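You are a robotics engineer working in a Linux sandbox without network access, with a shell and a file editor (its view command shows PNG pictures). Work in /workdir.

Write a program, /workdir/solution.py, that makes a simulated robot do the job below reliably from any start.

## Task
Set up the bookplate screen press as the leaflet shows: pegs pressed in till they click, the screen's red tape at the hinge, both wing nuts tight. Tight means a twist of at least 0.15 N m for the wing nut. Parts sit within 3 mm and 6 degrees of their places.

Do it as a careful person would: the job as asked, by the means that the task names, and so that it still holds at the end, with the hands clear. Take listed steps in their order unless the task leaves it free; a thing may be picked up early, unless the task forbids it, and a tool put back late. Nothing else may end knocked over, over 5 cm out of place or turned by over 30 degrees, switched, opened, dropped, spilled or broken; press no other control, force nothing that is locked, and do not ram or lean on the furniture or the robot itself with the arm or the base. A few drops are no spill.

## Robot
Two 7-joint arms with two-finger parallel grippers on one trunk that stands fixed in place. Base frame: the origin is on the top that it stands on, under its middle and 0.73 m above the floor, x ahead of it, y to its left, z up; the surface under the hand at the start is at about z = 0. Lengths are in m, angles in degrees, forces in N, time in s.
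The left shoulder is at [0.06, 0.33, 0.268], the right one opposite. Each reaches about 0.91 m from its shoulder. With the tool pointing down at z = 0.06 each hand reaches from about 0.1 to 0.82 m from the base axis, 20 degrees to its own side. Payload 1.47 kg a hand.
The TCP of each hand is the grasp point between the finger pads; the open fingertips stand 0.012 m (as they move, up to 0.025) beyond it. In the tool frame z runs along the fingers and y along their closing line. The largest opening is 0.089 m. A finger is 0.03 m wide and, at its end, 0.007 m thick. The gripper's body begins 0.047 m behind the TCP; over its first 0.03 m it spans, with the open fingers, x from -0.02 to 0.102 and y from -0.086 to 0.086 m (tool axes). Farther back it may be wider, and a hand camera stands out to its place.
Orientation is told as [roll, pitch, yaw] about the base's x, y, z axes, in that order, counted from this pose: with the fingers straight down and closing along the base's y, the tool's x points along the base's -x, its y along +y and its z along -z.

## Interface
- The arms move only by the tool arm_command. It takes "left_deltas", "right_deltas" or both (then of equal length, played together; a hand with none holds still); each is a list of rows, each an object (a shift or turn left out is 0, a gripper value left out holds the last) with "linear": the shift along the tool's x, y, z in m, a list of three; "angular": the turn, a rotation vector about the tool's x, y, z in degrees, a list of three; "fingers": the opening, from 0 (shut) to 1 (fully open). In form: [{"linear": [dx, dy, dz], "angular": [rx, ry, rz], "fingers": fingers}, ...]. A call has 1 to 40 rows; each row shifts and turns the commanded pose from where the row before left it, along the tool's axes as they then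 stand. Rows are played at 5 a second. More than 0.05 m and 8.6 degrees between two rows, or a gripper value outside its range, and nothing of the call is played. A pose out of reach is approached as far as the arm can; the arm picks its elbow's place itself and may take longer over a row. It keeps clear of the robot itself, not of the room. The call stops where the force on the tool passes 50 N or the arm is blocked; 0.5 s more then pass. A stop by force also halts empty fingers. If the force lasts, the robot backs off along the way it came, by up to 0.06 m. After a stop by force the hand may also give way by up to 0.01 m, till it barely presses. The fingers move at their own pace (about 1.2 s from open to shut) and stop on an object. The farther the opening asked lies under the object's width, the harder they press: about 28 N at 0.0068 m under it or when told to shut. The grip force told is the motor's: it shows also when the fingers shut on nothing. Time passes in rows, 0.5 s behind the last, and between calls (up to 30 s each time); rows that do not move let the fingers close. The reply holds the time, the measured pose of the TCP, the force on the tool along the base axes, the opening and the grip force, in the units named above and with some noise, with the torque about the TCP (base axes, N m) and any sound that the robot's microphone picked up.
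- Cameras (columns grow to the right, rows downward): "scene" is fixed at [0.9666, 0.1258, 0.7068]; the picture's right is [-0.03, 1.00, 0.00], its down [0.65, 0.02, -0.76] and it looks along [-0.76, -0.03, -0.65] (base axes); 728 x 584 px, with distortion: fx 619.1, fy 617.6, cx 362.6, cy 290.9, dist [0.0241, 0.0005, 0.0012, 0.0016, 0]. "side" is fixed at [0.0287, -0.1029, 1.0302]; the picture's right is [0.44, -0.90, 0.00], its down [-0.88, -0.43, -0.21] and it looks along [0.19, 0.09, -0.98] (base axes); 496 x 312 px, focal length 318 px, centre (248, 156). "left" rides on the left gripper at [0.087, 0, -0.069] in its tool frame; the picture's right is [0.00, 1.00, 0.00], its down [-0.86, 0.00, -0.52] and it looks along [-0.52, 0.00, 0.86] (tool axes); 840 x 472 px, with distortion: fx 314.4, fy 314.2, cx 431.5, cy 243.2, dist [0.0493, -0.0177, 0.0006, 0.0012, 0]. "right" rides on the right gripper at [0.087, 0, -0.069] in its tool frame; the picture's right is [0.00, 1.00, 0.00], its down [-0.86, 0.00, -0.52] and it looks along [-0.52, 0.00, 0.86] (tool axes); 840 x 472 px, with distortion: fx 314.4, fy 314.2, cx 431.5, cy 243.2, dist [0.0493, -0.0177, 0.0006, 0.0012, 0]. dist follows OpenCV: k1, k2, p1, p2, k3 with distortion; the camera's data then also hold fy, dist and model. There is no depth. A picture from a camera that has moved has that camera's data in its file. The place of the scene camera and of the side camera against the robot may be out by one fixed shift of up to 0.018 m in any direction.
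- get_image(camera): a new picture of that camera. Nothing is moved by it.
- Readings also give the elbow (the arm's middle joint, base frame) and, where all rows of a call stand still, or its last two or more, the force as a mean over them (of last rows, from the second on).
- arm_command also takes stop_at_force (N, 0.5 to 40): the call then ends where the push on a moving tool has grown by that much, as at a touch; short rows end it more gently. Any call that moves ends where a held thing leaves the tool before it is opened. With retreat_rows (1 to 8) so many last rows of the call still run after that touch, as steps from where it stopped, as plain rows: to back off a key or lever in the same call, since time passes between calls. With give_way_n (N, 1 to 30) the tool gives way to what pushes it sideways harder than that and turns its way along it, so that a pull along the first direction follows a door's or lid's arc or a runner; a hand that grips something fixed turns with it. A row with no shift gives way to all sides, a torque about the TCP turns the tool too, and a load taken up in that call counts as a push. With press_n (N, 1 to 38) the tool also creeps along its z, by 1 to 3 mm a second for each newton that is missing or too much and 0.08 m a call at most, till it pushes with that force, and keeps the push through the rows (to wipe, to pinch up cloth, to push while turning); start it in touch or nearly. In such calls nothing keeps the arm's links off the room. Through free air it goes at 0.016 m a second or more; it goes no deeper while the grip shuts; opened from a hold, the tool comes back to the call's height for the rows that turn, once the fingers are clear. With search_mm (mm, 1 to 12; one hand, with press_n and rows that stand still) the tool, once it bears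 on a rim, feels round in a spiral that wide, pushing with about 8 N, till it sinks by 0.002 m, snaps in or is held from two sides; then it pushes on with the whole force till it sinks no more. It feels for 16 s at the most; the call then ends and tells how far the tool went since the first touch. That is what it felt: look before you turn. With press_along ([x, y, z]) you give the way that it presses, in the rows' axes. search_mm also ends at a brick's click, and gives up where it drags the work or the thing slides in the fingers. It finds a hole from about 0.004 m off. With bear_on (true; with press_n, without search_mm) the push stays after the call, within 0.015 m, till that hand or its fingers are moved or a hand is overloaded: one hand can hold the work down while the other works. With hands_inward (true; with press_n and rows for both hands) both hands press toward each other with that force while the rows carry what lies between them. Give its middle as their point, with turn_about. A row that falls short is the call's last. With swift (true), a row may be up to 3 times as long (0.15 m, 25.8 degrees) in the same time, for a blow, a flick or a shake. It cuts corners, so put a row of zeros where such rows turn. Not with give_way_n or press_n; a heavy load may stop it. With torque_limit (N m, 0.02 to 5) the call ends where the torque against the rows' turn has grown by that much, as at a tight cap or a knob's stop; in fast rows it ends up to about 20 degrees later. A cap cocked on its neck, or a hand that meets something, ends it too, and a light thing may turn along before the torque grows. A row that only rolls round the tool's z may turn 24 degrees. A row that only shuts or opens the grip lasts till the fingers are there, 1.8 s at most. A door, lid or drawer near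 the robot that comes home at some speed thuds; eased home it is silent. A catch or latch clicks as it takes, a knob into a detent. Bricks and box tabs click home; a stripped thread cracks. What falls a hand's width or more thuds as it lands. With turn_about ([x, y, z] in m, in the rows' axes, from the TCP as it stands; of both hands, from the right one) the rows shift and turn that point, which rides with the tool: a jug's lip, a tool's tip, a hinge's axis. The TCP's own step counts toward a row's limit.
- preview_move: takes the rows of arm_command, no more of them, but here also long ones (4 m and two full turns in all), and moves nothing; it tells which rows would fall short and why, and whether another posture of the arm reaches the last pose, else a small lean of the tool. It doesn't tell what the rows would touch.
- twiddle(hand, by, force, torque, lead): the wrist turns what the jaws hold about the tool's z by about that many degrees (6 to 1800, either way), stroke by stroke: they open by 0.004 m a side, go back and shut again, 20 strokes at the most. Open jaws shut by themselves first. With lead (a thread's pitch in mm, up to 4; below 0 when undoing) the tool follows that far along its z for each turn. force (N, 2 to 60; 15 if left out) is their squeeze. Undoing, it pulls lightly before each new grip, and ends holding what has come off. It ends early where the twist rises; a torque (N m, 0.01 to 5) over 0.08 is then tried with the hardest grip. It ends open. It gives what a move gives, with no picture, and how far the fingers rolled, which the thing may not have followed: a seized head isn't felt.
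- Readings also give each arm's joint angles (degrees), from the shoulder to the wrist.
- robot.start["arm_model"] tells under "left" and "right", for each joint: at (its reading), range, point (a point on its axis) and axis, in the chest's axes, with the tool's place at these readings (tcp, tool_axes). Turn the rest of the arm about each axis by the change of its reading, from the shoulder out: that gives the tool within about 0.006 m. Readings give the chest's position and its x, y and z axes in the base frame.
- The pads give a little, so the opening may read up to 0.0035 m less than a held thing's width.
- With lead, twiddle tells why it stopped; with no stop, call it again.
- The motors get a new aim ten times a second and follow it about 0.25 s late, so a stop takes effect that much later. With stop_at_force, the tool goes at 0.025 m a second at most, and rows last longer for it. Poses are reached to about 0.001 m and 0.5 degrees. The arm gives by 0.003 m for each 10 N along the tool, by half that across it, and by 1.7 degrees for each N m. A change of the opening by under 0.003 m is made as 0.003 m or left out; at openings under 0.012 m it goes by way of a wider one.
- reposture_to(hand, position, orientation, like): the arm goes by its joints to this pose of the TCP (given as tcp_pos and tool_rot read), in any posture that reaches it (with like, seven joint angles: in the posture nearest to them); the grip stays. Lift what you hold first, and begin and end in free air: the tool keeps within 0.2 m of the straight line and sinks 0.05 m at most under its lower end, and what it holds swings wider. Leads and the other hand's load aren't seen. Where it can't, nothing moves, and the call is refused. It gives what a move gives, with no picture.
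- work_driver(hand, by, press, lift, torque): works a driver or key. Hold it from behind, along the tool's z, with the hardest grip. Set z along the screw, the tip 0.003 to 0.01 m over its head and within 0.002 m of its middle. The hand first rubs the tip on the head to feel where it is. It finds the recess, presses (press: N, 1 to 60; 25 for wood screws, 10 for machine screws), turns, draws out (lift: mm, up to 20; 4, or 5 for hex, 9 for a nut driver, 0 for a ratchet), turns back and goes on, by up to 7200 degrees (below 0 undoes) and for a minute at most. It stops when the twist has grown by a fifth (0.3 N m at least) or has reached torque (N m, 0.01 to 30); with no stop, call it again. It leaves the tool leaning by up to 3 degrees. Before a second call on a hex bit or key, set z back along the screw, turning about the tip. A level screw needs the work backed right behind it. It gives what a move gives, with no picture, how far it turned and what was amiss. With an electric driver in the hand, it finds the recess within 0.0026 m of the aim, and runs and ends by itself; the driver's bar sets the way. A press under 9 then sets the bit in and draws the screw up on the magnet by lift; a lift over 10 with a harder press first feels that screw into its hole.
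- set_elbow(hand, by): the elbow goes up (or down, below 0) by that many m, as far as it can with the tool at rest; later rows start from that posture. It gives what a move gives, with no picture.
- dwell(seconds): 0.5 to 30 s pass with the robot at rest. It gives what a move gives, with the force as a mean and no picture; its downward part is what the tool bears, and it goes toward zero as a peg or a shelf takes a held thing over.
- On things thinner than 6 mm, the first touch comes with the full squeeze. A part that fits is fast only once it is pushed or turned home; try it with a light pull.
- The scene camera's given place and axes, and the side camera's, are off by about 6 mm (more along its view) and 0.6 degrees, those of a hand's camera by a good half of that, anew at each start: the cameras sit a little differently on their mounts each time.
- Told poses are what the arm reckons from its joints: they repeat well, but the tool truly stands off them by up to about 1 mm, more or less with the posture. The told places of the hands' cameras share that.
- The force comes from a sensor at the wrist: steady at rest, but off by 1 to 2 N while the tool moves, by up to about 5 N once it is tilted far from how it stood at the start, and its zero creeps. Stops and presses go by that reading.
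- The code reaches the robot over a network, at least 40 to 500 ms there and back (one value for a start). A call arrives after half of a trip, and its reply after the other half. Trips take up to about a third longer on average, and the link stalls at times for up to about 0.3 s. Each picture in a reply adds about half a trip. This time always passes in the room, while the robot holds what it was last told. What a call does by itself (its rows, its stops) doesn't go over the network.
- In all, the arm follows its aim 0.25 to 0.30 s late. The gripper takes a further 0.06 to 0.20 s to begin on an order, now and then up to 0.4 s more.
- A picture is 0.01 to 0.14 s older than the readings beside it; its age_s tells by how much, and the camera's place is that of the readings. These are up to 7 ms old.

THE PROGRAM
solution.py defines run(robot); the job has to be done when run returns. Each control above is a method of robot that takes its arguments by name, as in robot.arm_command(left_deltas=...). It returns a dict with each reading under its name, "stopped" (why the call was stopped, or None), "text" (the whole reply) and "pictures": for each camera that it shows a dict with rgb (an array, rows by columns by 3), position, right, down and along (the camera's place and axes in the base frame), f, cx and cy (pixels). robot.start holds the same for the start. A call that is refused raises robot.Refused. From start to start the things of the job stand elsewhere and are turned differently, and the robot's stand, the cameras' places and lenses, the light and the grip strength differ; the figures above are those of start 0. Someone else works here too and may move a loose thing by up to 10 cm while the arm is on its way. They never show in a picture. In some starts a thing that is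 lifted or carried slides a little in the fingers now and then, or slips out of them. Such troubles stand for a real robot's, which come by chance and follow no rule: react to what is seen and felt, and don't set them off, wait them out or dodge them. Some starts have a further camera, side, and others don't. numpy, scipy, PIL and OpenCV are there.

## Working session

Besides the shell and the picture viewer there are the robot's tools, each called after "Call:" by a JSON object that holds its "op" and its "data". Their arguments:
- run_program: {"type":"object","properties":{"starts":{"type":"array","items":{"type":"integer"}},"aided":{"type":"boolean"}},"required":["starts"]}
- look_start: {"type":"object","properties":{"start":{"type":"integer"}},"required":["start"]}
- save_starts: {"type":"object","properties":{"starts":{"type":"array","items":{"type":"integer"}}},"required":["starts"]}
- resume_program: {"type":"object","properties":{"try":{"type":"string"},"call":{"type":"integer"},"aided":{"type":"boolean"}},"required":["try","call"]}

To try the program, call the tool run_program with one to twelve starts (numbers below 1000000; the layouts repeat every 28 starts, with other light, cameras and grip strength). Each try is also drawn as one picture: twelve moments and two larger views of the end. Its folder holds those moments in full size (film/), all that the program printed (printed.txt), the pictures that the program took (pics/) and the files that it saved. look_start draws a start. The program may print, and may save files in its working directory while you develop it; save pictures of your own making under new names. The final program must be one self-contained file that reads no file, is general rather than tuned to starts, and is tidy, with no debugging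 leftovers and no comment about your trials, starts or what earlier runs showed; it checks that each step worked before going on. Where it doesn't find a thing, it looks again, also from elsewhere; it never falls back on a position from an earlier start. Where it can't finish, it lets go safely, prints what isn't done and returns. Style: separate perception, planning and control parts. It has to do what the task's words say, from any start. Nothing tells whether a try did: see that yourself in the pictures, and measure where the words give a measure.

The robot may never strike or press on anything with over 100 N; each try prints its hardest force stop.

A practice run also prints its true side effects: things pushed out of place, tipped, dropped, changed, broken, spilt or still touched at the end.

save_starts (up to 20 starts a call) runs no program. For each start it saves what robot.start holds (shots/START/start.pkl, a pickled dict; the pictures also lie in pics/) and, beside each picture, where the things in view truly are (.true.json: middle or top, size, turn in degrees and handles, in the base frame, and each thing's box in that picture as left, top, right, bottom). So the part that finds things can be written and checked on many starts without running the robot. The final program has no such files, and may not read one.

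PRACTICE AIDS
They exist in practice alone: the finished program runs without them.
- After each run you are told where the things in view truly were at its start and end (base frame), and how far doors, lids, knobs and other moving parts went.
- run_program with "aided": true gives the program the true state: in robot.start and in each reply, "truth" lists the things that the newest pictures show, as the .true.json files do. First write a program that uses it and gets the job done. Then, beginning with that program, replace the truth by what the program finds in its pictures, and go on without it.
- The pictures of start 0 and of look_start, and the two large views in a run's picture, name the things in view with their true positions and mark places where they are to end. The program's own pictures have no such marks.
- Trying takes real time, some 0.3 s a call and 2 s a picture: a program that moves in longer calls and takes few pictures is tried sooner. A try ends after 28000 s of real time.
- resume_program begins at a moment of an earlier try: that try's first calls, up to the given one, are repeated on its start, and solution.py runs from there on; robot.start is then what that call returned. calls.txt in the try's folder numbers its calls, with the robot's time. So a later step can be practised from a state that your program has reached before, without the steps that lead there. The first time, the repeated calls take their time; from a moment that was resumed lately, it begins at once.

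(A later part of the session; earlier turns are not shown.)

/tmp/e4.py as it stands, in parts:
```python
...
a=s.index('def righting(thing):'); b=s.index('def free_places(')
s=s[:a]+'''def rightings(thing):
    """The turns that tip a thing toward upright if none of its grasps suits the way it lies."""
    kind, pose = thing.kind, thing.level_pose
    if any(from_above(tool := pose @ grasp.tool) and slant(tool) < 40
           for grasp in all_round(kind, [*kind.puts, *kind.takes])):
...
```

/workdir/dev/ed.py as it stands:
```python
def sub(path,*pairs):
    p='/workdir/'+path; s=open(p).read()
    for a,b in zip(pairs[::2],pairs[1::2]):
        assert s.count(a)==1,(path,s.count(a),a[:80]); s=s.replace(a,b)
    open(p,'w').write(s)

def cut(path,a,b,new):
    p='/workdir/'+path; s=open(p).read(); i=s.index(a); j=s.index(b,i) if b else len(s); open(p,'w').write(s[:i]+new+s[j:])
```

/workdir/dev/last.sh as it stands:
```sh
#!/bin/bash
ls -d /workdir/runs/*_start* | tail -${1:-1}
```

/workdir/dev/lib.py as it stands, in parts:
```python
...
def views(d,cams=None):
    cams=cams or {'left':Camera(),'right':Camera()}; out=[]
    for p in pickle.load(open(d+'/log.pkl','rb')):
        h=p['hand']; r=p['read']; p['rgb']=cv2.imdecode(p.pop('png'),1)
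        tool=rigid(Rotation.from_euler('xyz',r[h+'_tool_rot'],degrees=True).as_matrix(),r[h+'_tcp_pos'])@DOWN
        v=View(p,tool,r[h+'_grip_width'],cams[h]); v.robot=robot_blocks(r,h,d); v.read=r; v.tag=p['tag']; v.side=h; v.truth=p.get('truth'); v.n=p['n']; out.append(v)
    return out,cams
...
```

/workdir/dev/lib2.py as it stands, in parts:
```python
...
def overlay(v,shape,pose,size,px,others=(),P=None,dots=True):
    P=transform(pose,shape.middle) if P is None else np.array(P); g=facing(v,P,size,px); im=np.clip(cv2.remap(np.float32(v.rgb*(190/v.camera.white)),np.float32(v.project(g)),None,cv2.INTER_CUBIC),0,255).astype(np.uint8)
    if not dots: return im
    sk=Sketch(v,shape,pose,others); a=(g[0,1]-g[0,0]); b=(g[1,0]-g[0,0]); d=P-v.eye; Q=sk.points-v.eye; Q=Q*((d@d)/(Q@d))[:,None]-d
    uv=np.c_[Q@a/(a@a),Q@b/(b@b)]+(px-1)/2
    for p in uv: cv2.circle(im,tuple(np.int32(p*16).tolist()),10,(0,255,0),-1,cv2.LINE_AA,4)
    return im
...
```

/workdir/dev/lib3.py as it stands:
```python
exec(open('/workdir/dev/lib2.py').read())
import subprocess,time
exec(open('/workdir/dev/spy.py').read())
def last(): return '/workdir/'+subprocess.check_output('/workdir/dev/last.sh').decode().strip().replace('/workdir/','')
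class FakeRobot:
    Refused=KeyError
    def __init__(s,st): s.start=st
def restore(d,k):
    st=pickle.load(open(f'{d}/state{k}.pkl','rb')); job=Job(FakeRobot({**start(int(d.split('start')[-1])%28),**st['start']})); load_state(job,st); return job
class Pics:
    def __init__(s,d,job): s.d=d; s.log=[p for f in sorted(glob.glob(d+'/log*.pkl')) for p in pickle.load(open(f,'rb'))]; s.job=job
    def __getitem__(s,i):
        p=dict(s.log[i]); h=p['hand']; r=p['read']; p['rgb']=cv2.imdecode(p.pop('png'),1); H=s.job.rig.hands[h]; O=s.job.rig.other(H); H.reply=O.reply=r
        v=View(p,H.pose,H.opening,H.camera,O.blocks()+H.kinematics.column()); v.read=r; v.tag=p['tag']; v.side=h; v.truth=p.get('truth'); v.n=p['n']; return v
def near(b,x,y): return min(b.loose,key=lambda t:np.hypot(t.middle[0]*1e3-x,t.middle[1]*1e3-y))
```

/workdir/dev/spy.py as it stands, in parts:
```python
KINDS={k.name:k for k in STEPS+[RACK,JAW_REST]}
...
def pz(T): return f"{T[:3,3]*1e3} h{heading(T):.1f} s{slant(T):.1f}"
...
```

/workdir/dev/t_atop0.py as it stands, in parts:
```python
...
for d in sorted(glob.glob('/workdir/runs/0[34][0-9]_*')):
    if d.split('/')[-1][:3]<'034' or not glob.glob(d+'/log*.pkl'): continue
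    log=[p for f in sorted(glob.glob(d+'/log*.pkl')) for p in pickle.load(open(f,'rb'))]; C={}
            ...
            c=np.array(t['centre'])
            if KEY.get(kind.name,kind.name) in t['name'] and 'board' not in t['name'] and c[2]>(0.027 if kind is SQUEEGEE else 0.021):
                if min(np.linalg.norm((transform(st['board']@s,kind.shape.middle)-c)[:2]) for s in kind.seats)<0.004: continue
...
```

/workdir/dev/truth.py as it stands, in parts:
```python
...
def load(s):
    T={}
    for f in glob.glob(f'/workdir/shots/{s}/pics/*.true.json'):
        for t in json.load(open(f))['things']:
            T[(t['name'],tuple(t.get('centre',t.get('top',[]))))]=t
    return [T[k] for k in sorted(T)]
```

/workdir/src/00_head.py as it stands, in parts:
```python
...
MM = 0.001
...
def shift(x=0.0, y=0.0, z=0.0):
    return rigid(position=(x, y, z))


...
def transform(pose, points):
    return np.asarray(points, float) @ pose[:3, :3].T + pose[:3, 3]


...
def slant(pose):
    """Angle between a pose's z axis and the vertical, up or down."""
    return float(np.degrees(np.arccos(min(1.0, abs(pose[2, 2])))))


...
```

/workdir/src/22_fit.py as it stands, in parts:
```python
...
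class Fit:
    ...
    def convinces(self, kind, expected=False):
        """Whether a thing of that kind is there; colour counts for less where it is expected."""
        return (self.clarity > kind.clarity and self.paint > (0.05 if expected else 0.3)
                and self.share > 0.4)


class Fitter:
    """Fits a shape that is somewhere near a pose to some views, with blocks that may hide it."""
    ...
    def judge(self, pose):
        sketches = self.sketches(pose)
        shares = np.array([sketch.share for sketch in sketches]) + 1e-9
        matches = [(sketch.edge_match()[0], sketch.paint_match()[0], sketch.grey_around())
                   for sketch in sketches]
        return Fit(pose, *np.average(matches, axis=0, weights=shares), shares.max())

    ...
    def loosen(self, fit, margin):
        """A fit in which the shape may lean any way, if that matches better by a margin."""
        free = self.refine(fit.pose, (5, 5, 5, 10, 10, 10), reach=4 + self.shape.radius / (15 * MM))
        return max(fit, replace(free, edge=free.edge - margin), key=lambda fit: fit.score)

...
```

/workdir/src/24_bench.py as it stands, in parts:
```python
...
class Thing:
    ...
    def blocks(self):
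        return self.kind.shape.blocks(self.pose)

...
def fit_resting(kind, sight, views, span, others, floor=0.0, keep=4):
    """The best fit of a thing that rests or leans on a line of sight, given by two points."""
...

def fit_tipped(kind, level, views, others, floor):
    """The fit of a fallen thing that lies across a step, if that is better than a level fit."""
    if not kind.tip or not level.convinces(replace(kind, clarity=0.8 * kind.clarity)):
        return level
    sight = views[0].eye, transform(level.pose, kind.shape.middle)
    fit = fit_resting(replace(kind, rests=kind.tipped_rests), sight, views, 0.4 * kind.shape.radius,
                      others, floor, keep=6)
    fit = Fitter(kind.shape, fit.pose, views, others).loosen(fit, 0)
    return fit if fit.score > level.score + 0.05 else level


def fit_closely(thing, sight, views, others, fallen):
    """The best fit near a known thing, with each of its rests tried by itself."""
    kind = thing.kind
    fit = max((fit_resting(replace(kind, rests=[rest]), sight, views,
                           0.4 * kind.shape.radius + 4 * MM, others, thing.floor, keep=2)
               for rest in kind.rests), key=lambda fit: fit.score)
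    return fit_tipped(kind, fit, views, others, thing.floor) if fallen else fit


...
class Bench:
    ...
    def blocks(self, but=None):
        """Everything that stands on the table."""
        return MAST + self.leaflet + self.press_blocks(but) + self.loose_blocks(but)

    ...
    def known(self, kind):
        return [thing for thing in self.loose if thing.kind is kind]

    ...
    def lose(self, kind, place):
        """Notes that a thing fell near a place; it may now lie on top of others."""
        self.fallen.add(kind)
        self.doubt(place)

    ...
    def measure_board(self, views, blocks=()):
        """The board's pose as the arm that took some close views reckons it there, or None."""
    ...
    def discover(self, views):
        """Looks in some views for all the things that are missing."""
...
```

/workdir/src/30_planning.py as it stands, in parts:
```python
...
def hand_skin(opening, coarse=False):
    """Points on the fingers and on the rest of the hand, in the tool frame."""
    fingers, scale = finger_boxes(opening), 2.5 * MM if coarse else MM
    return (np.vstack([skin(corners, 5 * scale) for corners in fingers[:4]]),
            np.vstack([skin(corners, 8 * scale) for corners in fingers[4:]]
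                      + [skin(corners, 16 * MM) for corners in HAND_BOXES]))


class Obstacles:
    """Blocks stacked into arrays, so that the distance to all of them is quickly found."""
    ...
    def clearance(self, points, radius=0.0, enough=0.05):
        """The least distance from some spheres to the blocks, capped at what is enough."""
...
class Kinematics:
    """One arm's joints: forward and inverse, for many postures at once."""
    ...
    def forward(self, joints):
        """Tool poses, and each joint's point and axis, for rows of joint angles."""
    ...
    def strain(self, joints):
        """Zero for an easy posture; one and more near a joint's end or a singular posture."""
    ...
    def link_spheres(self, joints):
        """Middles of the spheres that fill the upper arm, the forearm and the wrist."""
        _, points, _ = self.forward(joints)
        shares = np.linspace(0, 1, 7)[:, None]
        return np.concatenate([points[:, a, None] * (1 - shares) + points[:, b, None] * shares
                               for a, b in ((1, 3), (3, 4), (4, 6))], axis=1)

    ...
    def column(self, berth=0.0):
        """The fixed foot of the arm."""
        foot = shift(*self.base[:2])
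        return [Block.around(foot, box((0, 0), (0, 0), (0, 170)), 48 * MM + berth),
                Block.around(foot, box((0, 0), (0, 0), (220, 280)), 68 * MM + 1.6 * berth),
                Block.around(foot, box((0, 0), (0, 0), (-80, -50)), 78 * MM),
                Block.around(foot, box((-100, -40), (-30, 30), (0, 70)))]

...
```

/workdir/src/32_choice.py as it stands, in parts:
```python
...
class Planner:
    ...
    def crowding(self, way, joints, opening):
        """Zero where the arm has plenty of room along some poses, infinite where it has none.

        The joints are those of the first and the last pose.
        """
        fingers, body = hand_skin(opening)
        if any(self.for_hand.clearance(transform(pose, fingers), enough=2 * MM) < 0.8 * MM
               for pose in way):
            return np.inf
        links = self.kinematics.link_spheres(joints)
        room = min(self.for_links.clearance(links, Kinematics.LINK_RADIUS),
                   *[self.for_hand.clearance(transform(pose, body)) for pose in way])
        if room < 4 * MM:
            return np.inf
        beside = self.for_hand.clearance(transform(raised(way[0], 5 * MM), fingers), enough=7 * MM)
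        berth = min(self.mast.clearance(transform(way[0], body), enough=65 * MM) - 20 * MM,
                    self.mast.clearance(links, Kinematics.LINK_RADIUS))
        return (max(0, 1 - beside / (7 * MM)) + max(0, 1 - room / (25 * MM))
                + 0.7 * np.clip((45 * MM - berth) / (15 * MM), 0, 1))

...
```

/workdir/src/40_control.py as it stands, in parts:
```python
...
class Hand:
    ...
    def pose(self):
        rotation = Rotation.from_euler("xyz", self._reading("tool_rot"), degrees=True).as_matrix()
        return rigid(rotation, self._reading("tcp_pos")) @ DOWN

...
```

```bash
cd /workdir && grep -n "def strain" -A12 src/30_planning.py | cut -d- -f2-; cat > /tmp/t.py <<'E'
exec(open('/workdir/dev/lib3.py').read())
job=restore('/workdir/runs/046_start290',7); R=pickle.load(open('/tmp/hops.pkl','rb'))
pts=np.vstack(hand_skin(0.089,True))[::3]; out=[]
for r in R:
    if r[0][:3]<'039': continue
    K=job.rig.hands['left' if r[2]=='l' else 'right'].kinematics; Q=np.linspace(r[5],r[6],5); T,P,_=K.forward(Q)
    W=np.array([transform(t,pts) for t in T]); col=Obstacles(K.column())
    S=K.link_spheres(Q)[:,:7]
    up=np.linalg.norm(W[:,:,None]-S[:,None],axis=3).min()-0.055
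    out.append((up,col.clearance(W,enough=0.2),np.linalg.norm((P[:,5]-K.base)[:,:2],axis=1).min(),K.strain(Q).max(),r))
for k in range(3):
    out.sort(key=lambda o:o[k]); print('by',k,[i for i,o in enumerate(out) if o[4][0]=='046_start290' and o[4][1]=='277'],len(out))
    for o in out[:5]+[o for o in out if o[4][0]=='046_start290' and o[4][1]=='277']: print(np.array(o[:3])*1e3,round(o[3],2),o[4][:3],round(o[4][3],1),o[4][6].astype(int))
K=job.rig.hands['right'].kinematics
for q in np.linspace([-50,-50,-3,151,-2,79,-131],[-17,-66,-2,128,-14,74,-132],4): print(pz(K.forward(q[None])[0][0]))
E
export OMP_NUM_THREADS=1; python3 /tmp/t.py | sed 's/  */ /g'
```

```text
119:    def strain(self, joints):
        """Zero for an easy posture; one and more near a joint's end or a singular posture."""
        joints = np.atleast_2d(joints)
        easy = np.array([(-120, 120), (-60, 55), (-40, 40), (60, 160), (-70, 70), (30, 110),
                         (-140, 140)])
        hard = np.array([(-170, 170), (-100, 90), (-100, 100), (20, 177), (-130, 130), (10, 160),
                         (-168, 168)])
        share = (joints[..., None] - easy) / (hard - easy)
        return (np.maximum(share, 0) ** 2).max((1, 2))

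    def link_spheres(self, joints):
        """Middles of the spheres that fill the upper arm, the forearm and the wrist."""
        _, points, _ = self.forward(joints)
by 0 [3395] 13832
[ 19.5 4.1 122.5] 0.42 ['042_start251', '528', 'l'] 7.7 [-111 -59 0 171 1 93 2]
[ 19.6 4.2 122.6] 0.42 ['042_start251', '531', 'l'] 4.0 [-117 -32 0 156 6 65 28]
[ 20.1 0.3 198.5] 0.0 ['043_start255', '477', 'r'] 0.6 [ 5 -30 -2 152 -12 105 -43]
[ 20.1 0.3 230.5] 0.0 ['043_start255', '478', 'r'] 0.9 [ 38 2 -1 121 -8 80 18]
[ 23.1 7.4 124.9] 0.42 ['042_start249', '77', 'l'] 0.7 [148 -58 0 171 2 92 5]
[124.3 108.1 23.5] 0.02 ['046_start290', '277', 'r'] 1.5 [ -17 -66 -2 128 -14 74 -132]
by 1 [3389] 13832
[ 36.4 -1.1 144.6] 0.42 ['039_start244', '668', 'r'] 0.8 [-114 -50 0 170 -1 82 -61]
[ 20.1 0.3 198.5] 0.0 ['043_start255', '477', 'r'] 0.6 [ 5 -30 -2 152 -12 105 -43]
[ 20.1 0.3 230.5] 0.0 ['043_start255', '478', 'r'] 0.9 [ 38 2 -1 121 -8 80 18]
[ 33.1 0.9 133.2] 0.35 ['039_start244', '669', 'r'] 0.7 [-141 -55 0 170 -6 90 -13]
[ 19.5 4.1 122.5] 0.42 ['042_start251', '528', 'l'] 7.7 [-111 -59 0 171 1 93 2]
[124.3 108.1 23.5] 0.02 ['046_start290', '277', 'r'] 1.5 [ -17 -66 -2 128 -14 74 -132]
by 2 [0] 13832
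[124.3 108.1 23.5] 0.02 ['046_start290', '277', 'r'] 1.5 [ -17 -66 -2 128 -14 74 -132]
[258.1 200. 55.1] 0.0 ['042_start251', '694', 'r'] 0.4 [ 15 -24 1 98 -14 83 -120]
[182.9 165.2 55.1] 0.0 ['042_start251', '693', 'r'] 0.0 [ -4 -52 0 111 -6 94 -127]
[140.7 123.1 59. ] 0.12 ['039_start237', '86', 'r'] 0.5 [ 20 -74 10 140 5 85 9]
[178.6 158.6 64.5] 0.12 ['039_start237', '87', 'r'] 0.3 [ 48 -71 11 132 -19 65 -22]
[124.3 108.1 23.5] 0.02 ['046_start290', '277', 'r'] 1.5 [ -17 -66 -2 128 -14 74 -132]
[ 199.4 -520.7 260. ] h79.4 s0.3
[ 243.5 -521.9 347.8] h90.1 s15.1
[ 271.5 -499.1 444.5] h98.0 s30.3
[ 272.2 -462.5 543.4] h102.0 s45.5
```

```bash
cd /workdir && cat > /tmp/e.py <<'E'
exec(open('/workdir/dev/ed.py').read())
sub('src/30_planning.py',
'''        return (np.maximum(share, 0) ** 2).max((1, 2))
''','''        off_axis = np.linalg.norm((self.forward(joints)[1][:, 5] - self.base)[:, :2], axis=1)
        return np.maximum(share.max((1, 2)), (0.11 - off_axis) / 0.04).clip(0) ** 2
''')
sub('src/32_choice.py',
"room = min(self.for_links.clearance(links, Kinematics.LINK_RADIUS),","room = min(self.for_links.clearance(links, Kinematics.LINK_RADIUS + 10 * MM),")
E
python3 /tmp/e.py
for s in 280 284 285 286; do echo == $s; grep -E "^# (PICK|remeasure|PRINT)|w[0-9.]+/2[0-9]" runs/046_start$s/trace.txt | awk '/^# PICK/{p=$0;g=""} /^# remeasure/{r=$0} !/^#/{if(g==""){match($0,/ w[0-9.]+\//);g=substr($0,RSTART,RLENGTH)}} /did not close|caught/{print p,"|",r,"|",g,$NF}' | sed 's/  */ /g; s/# PICK jaw //; s/# remeasure jaw True //; s/cpu[0-9.]*//; s/\[ /[/g; s/ \]/]/g;s/TRUE//' | cut -c1-200; done
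```

```text
== 280
[393.3 288.8 12.4] left cost4.8 slant15 open43 w26+3 | [-0.1 0.5 0.3][1.2 -0.5 -0.7] sc1.26>1.34  d[-0.5 0.6 -0.4] y-50.0 t90  | w8.2/ jaw
[393.5 288.6 11.6] left cost4.9 slant15 open54 w26+14 | [1.3 -0.1 -10.4][0.2 0.1 -0.4] sc1.34>1.33  d[0.2 0.2 -0.3] y-58.0 t90  | w8.2/ jaw
[373.2 -288.5 9.2] right cost0.0 slant24 open38 w24+0 | [-0.9 -1.2 -2.5][-4.5 -1.6 -0.7] sc1.28>1.28  d[1.4 -1.6 1.2] y55.0 t23  | w0.0/ jaw
[442.9 80.2 50.3] right cost2.6 slant37 open72 w46+12 | [-1.3 -0.1 1.6][-0.4 1.1 1.1] sc0.98>0.98  d[0.6 0. -15.5] y7.0 t106  | w33.5/ something
[407.2 -32.2 13.5] right cost4.5 slant15 open71 w43+14 | [0.1 0. -0.2][0. 0. -0.1] sc1.21>1.21  d[-0.8 0.7 -0.4] y60.0 t180  | w8.2/ jaw
== 284
[508.3 -67.6 13.1] left cost5.3 slant0 open69 w42+13 | [-0.1 0.7 -0.1][0.5 -0.1 0.2] sc1.31>1.31  d[0.2 0.5 0.4] y18.0 t90  | w0.0/ jaw
[507.5 -44.5 12.1] left cost5.4 slant0 open69 w42+13 | [0. 0.1 0.4][-0.3 -0.2 0.2] sc1.30>1.31  d[0.9 0.5 -0.] y18.0 t90  | w8.1/ jaw
[506. -21.3 12.5] left cost5.4 slant0 open69 w42+13 | [-0.1 -0.1 0.1][-0. -0.2 0.9] sc1.24>1.31  d[-0. 0.8 0.6] y18.0 t90  | w8.1/ jaw
[505. 1.4 12.6] left cost5.3 slant0 open69 w42+13 | [-0.3 0.2 -0.1][0.2 0. -0.1] sc1.31>1.31  d[-0. 0.7 0.4] y19.0 t90  | w8.1/ jaw
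[503.6 24.5 12.3] left cost5.3 slant0 open69 w42+13 | [0. 0. -0.1][-0.6 -0.2 -0.1] sc1.31>1.31  d[-0.5 0.5 0.3] y19.0 t90  | w8.1/ jaw
[501.9 46.7 11.9] right cost5.3 slant0 open69 w42+13 | [0. 0. 0.2][-0.1 -0.1 -0.] sc1.28>1.28  d[0.1 -0.3 -0.1] y20.0 t90  | w8.1/ jaw
[440.1 -194.6 47.8] left cost3.9 slant45 open73 w48+12 | [-1.1 -0.1 -5.8][-0.8 11.6 -0.3] sc1.08>1.31  d[0.8 0.3 -0.4] y16.0 t171  | w12.7/ jaw
[430.7 -166.2 49.] left cost7.9 slant0 open64 w40+17 | [0.2 0.1 -0.2][-0.3 -0. -0.4] sc1.14>1.23  d[0.6 -0.4 1.2] y9.0 t180  | w11.2/ jaw
[438.4 -161.8 48.6] right cost6.0 slant45 open64 w45+15 | [0.2 0.2 -0.4][-0.8 0.1 0.1] sc1.15>1.21  d[0.2 -0.9 -1.] y-20.0 t178  | w8.4/ jaw
[424.8 -222.2 57.7] left cost2.5 slant37 open72 w45+13 | [-0.4 -0.5 0.6][-0.7 0.9 0.7] sc1.24>1.24  d[-0.4 0.3 0.6] y-49.0 t73  | w5.6/ jaw
[438.5 -220.6 52.3] left cost4.9 slant15 open55 w24+17 | [0.1 -0.4 -0.1][0.4 0.1 0.3] sc1.23>1.27  d[0.5 0.3 0.7] y-90.0 t81  | w12.7/ something
[436. -229.1 51.2] left cost4.7 slant15 open44 w25+5 | [0.7 1.1 -0.1][-2. 0. 0.3] sc0.98>0.98  d[-4.2 0.8 2.4] y180.0 t90  | w12.7/ something
== 285
[445.1 7.9 53.9] left cost3.0 slant37 open73 w47+11 | [0. 0.3 -0.5][0.1 0.3 -0.1] sc1.37>1.37  d[-0.2 1. 1.4] y7.0 t171  | w8.4/ jaw
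[434.8 25.6 46.8] left cost4.4 slant37 open63 w46+9 | [1.2 -0.5 -4.5][0.5 2.5 -1.5] sc1.27>1.31  d[0.2 0.5 2.] y22.0 t175  | w8.4/ jaw
== 286
[509.2 -72.4 14.3] right cost4.8 slant30 open62 w44+11 | [0.3 0.5 0.3][1. 0.2 0.1] sc1.16>1.31  d[-0.5 -0.3 -0.] y-29.0 t180  | w7.9/ jaw
[505.3 -141.3 15.4] left cost4.3 slant15 open73 w46+13 | [-1.9 0.2 1.8][-0.4 -0.5 1.4] sc1.19>1.19  d[0.4 0.3 -0.3] y-144.0 t180  | w7.9/ jaw
[516. -184.4 14.2] left cost4.1 slant37 open73 w44+15 | [0.1 0.1 -0.1][0. -0.1 0.1] sc1.28>1.28  d[-0. 0.7 0.3] y-160.0 t180  | w7.9/ jaw
[516.3 -48.3 14.2] right cost3.8 slant37 open73 w42+17 | [0.4 -0.3 0.2][0. -1.6 -0.7] sc1.22>1.28  d[0.2 0.1 0.2] y-29.0 t180  | w7.9/ jaw
[471.1 -210.9 23.9] left cost0.6 slant3 open38 w24+0 | [0.6 -0.4 -0.4][0.5 0.2 -0.1] sc0.98>0.98  d[-9.7 1.8 -6.7] y84.0 t122  | w0.0/ jaw
[471.3 -211.2 23.3] left cost1.2 slant3 open38 w24+0 | [1.8 -0.1 -1.7][0.3 -0.3 0.] sc0.98>1.28  d[-8.8 1.6 -9.] y84.0 t122  | w0.0/ jaw
[472.2 -211.4 21.] right cost1.4 slant12 open38 w24+0 | [0.6 0.1 0.9][0.4 -1.2 0.1] sc1.28>1.28  d[-7.8 1.7 -8.6] y84.0 t122  | w0.0/ jaw
[473.2 -211.3 21.4] left cost2.6 slant4 open38 w24+0 | [-0.5 -0.9 -0.3][0.2 0.8 -0.1] sc1.28>1.28  d[-8.5 0.9 -8.6] y84.0 t122  | w0.0/ jaw
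[480.7 -212.7 29.7] left cost3.0 slant15 open42 w22+6 | [-0.3 0.1 -0.2][0.8 -0.3 -0.1] sc1.21>1.21  d[-0.3 0.1 -0.] y84.0 t122  | w0.0/ jaw
```

```bash
cd /workdir && sed -i "s/if d.split('\/')\[-1\]\[:3\]<'034'/if d.split('\/')[-1][:3]<'044'/; s/c\[2\]>(0.027 if kind is SQUEEGEE else 0.021)/kind is JAW and (c[2]>0.021 or c[0]>st['board'][0,3])/" dev/t_atop0.py; export OMP_NUM_THREADS=1; python3 dev/t_atop0.py | awk '{print NR-1": "$0}' | sed 's/  */ /g; s/\. / /g;s/_start/_/;s/jaw //' | awk '$NF>=6' | paste - - -; for s in 270 283 286 288 289 290; do echo -n "$s: "; grep -B1 "no hand can" runs/046_start$s/trace.txt | grep forget | sed 's/# forget jaw//; s/cpu.*//; s/\.[0-9]*//g; s/  */ /g' | tr -d '\n'; echo; done
```

```text
3: 044_270 9 [419 3 62.] 103 22	6: 046_270 9 [436 -88 34.] 180 21	12: 046_280 9 [442 79 64.] 106 8
16: 046_283 8 [256 295 22.] 90 8	18: 046_283 8 [444 229 14.] 180 6	25: 046_283 9 [393 68 25.] 23 13
26: 046_283 9 [402 196 50.] 172 6	27: 046_284 8 [457 -85 54.] 173 6	28: 046_284 8 [501 -83 12.] 90 11
29: 046_284 8 [ 431 -156 60.] 152 6	45: 046_285 8 [497 175 14.] 180 10	50: 046_286 8 [509 -72 14.] 180 8
51: 046_286 8 [ 506 -143 14.] 180 6	52: 046_286 8 [516 -49 14.] 180 13	57: 046_286 9 [ 481 -213 30.] 122 40
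62: 046_288 8 [379 307 25.] 155 9	69: 046_288 9 [370 136 49.] 74 7	74: 046_289 8 [492 140 21.] 84 8
78: 046_289 9 [443 76 65.] 105 7	84: 046_289 9 [444 59 48.] 89 11	86: 046_290 8 [355 222 48.] 0 6
88: 046_290 8 [454 86 12.] 90 8	91: 046_290 9 [374 118 64.] 91 27	95: 046_290 9 [456 121 12.] 90 8
103: 046_292 8 [505 41 14.] 180 15	106: 046_292 8 [ 457 -343 12.] 90 7	110: 046_292 9 [445 -52 54.] 176 6
270:  [435 -87 14 ]  [441 -87 17]  [436 -87 14]  [436 -89 16]  [436 -89 18]  [436 -87 14]  [441 -87 17]  [436 -88 17 ]  [436 -89 16] 
283:  [250 295 12]  [250 295 11]  [250 295 13]  [250 295 12]  [251 295 11]  [251 295 12]  [251 295 11]  [251 295 13 ]  [251 295 13]  [389 67 20]  [392 68 24]  [390 61 6]  [393 71 24 ] 
286:  [ 479 -212 16]  [ 483 -212 5]  [ 476 -211 17]  [ 482 -214 14]  [ 481 -209 14]  [ 487 -214 5] 
288:  [379 299 6]  [379 299 5]  [376 304 13] 
289:  [444 58 47]  [444 58 46]  [441 61 29]  [440 68 27]  [444 57 46]  [455 52 24]  [443 58 46] 
290:  [364 119 58]  [371 119 46 ]  [366 118 58]  [372 120 46]  [364 108 51]  [372 117 39] 
```

```bash
cd /workdir && cat > /tmp/e.py <<'E'
exec(open('/workdir/dev/ed.py').read())
cut('src/24_bench.py','def fit_tipped','def fit_closely','''def fit_fallen(kind, level, views, others, floor):
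    """The fit of a thing at any height and tipped any way, if that is better than a level fit."""
    if not kind.tip or not level.convinces(replace(kind, clarity=0.8 * kind.clarity)):
        return level
    eye, middle = sight = views[0].eye, transform(level.pose, kind.shape.middle)
    tipped = fit_resting(replace(kind, rests=kind.tipped_rests), sight, views,
                         0.4 * kind.shape.radius, others, floor, keep=6)
    fitter = Fitter(kind.shape, level.pose, views, others, 30 * MM)
    steps = np.outer(np.arange(-14, 29, 7) * MM, eye - middle) / np.linalg.norm(eye - middle)
    fit = max((fitter.loosen(fitter.judge(shift(*step) @ start.pose), 0)
               for start in (level, tipped) for step in steps), key=lambda fit: fit.score)
    fit = fitter.loosen(fit, 0)
    return fit if fit.score > level.score + 0.05 else level


''')
s=open('src/24_bench.py').read().replace('fit_tipped(','fit_fallen('); open('src/24_bench.py','w').write(s)
E
python3 /tmp/e.py; cat > dev/t_atop.py <<'E'
exec(open('/workdir/dev/lib3.py').read())
C=pickle.load(open('/workdir/dev/atop.pkl','rb')); cur=None; part=int(sys.argv[1]); sel=[int(a) for a in sys.argv[2:]] or [j for j,a in enumerate(C) if len(a[5])>=6 and a[3][2]>0.02]
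for j in sel[part::2]:
    d,k,n,c,tilt,idx=C[j]; job=restore(d,k-1); b=job.bench; P=Pics(d,job); kind=KINDS[n]
    b.loose=[t for t in b.loose if t.kind is not kind]; base=list(b.loose); b.lose(kind,c); out=f'{j} z{c[2]*1e3:.0f} t{tilt}:'
    b.SEARCH_ORDER=[kind]
    for i in idx[1:5]:
        v=P[i]; b.loose=list(base); b.measure_board([v]) if i==idx[1] else 0; t=time.time(); b.discover([v]); T=[t for t in b.known(kind) if np.linalg.norm(t.middle-c)<0.06]
        if not T: out+=' | none'; continue
        th=min(T,key=lambda t:np.linalg.norm(t.middle-c))
        out+=f' | e{np.linalg.norm(th.middle-c)*1e3:.0f} t{slant(th.pose)-tilt:.0f} {th.score:.2f}'
    print(out,flush=True)
E
export OMP_NUM_THREADS=1; time (python3 dev/t_atop.py 0 > /tmp/a0 & python3 dev/t_atop.py 1 > /tmp/a1; wait); sort -n /tmp/a0 /tmp/a1
```

```text
3 z62 t103: | e39 t-67 0.89 | e3 t-27 1.18 | e11 t-27 1.17 | e6 t-27 1.20
6 z34 t180: | e17 t-160 1.23 | e15 t-177 0.93 | e18 t-178 1.27 | e1 t-179 1.11
12 z64 t106: | e16 t-57 1.05 | e8 t-86 1.26 | e11 t-32 1.02 | e16 t-104 0.95
16 z22 t90: | none | e26 t-23 1.13 | none | e23 t-15 0.67
25 z25 t23: | e9 t-10 1.34 | e4 t-4 1.31 | e4 t0 0.94 | none
26 z50 t172: | e9 t-164 1.10 | e24 t-160 1.16 | e22 t-166 1.21 | e1 t-164 1.15
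27 z54 t173: | e29 t-169 1.19 | e21 t-170 1.28 | none | e30 t-152 0.67
29 z60 t152: | e1 t-125 1.19 | e39 t-129 1.03 | e38 t-150 0.79 | e3 t-124 1.17
57 z30 t122: | e26 t-91 0.91 | e14 t-115 1.03 | e25 t-99 0.93 | e9 t-94 0.90
62 z25 t155: | e7 t-143 0.94 | e20 t-131 1.24 | e16 t-129 1.29 | none
69 z49 t74: | e10 t-49 0.96 | e1 t-0 1.29 | e1 t-1 1.36 | e0 t-1 1.36
74 z21 t84: | e2 t-0 1.05 | e17 t-1 0.92 | none | none
78 z65 t105: | e40 t-94 0.58 | none | e15 t-95 1.01 | e15 t-99 0.99
84 z48 t89: | e3 t-15 1.22 | e2 t0 1.05 | none | e1 t-1 1.15
86 z48 t0: | e17 t26 1.07 | e5 t20 1.15 | e7 t18 1.09 | e3 t3 1.41
91 z64 t91: | none | e14 t-65 0.90 | e31 t-61 0.98 | none
110 z54 t176: | e20 t-166 1.35 | e33 t-171 1.03 | e1 t-173 1.24 | none
real	4m13.621s
user	8m14.662s
sys	0m1.011s
```

```bash
cd /workdir && cat > /tmp/t.py <<'E'
exec(open('/workdir/dev/lib3.py').read())
C=pickle.load(open('/workdir/dev/atop.pkl','rb')); ims=[]
for j,m in [(6,1),(6,3),(26,2),(27,2),(62,3),(110,1),(12,2),(57,2),(78,3),(91,2),(16,2),(29,2)]:
    d,k,n,c,tilt,idx=C[j]; job=restore(d,k-1); b=job.bench; P=Pics(d,job); kind=KINDS[n]
    b.loose=[t for t in b.loose if t.kind is not kind]; b.lose(kind,c); b.SEARCH_ORDER=[kind]; v=P[idx[m]]; b.discover([v])
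    th=min(b.known(kind),key=lambda t:np.linalg.norm(t.middle-c)); im=overlay(v,kind.shape,th.pose,0.11,300,b.blocks(but=th),c)
    f=Fitter(kind.shape,th.pose,th.views,b.blocks(but=th)).judge(th.pose)
    cv2.putText(im,f'{j} {((th.middle-c)*1e3).round()} sh{f.share:.2f} e{f.edge:.2f}',(3,14),0,0.45,(255,255,0),1); cv2.putText(im,f't{tilt} {np.degrees(np.arccos(th.pose[2,2])):.0f} fl{th.floor*1e3:.0f}',(3,30),0,0.45,(255,255,0),1); ims.append(im)
cv2.imwrite('/tmp/m.png',np.vstack([np.hstack(ims[i:i+4]) for i in (0,4,8)])[...,::-1])
E
export OMP_NUM_THREADS=1; python3 /tmp/t.py
```

```text
(no output)
```

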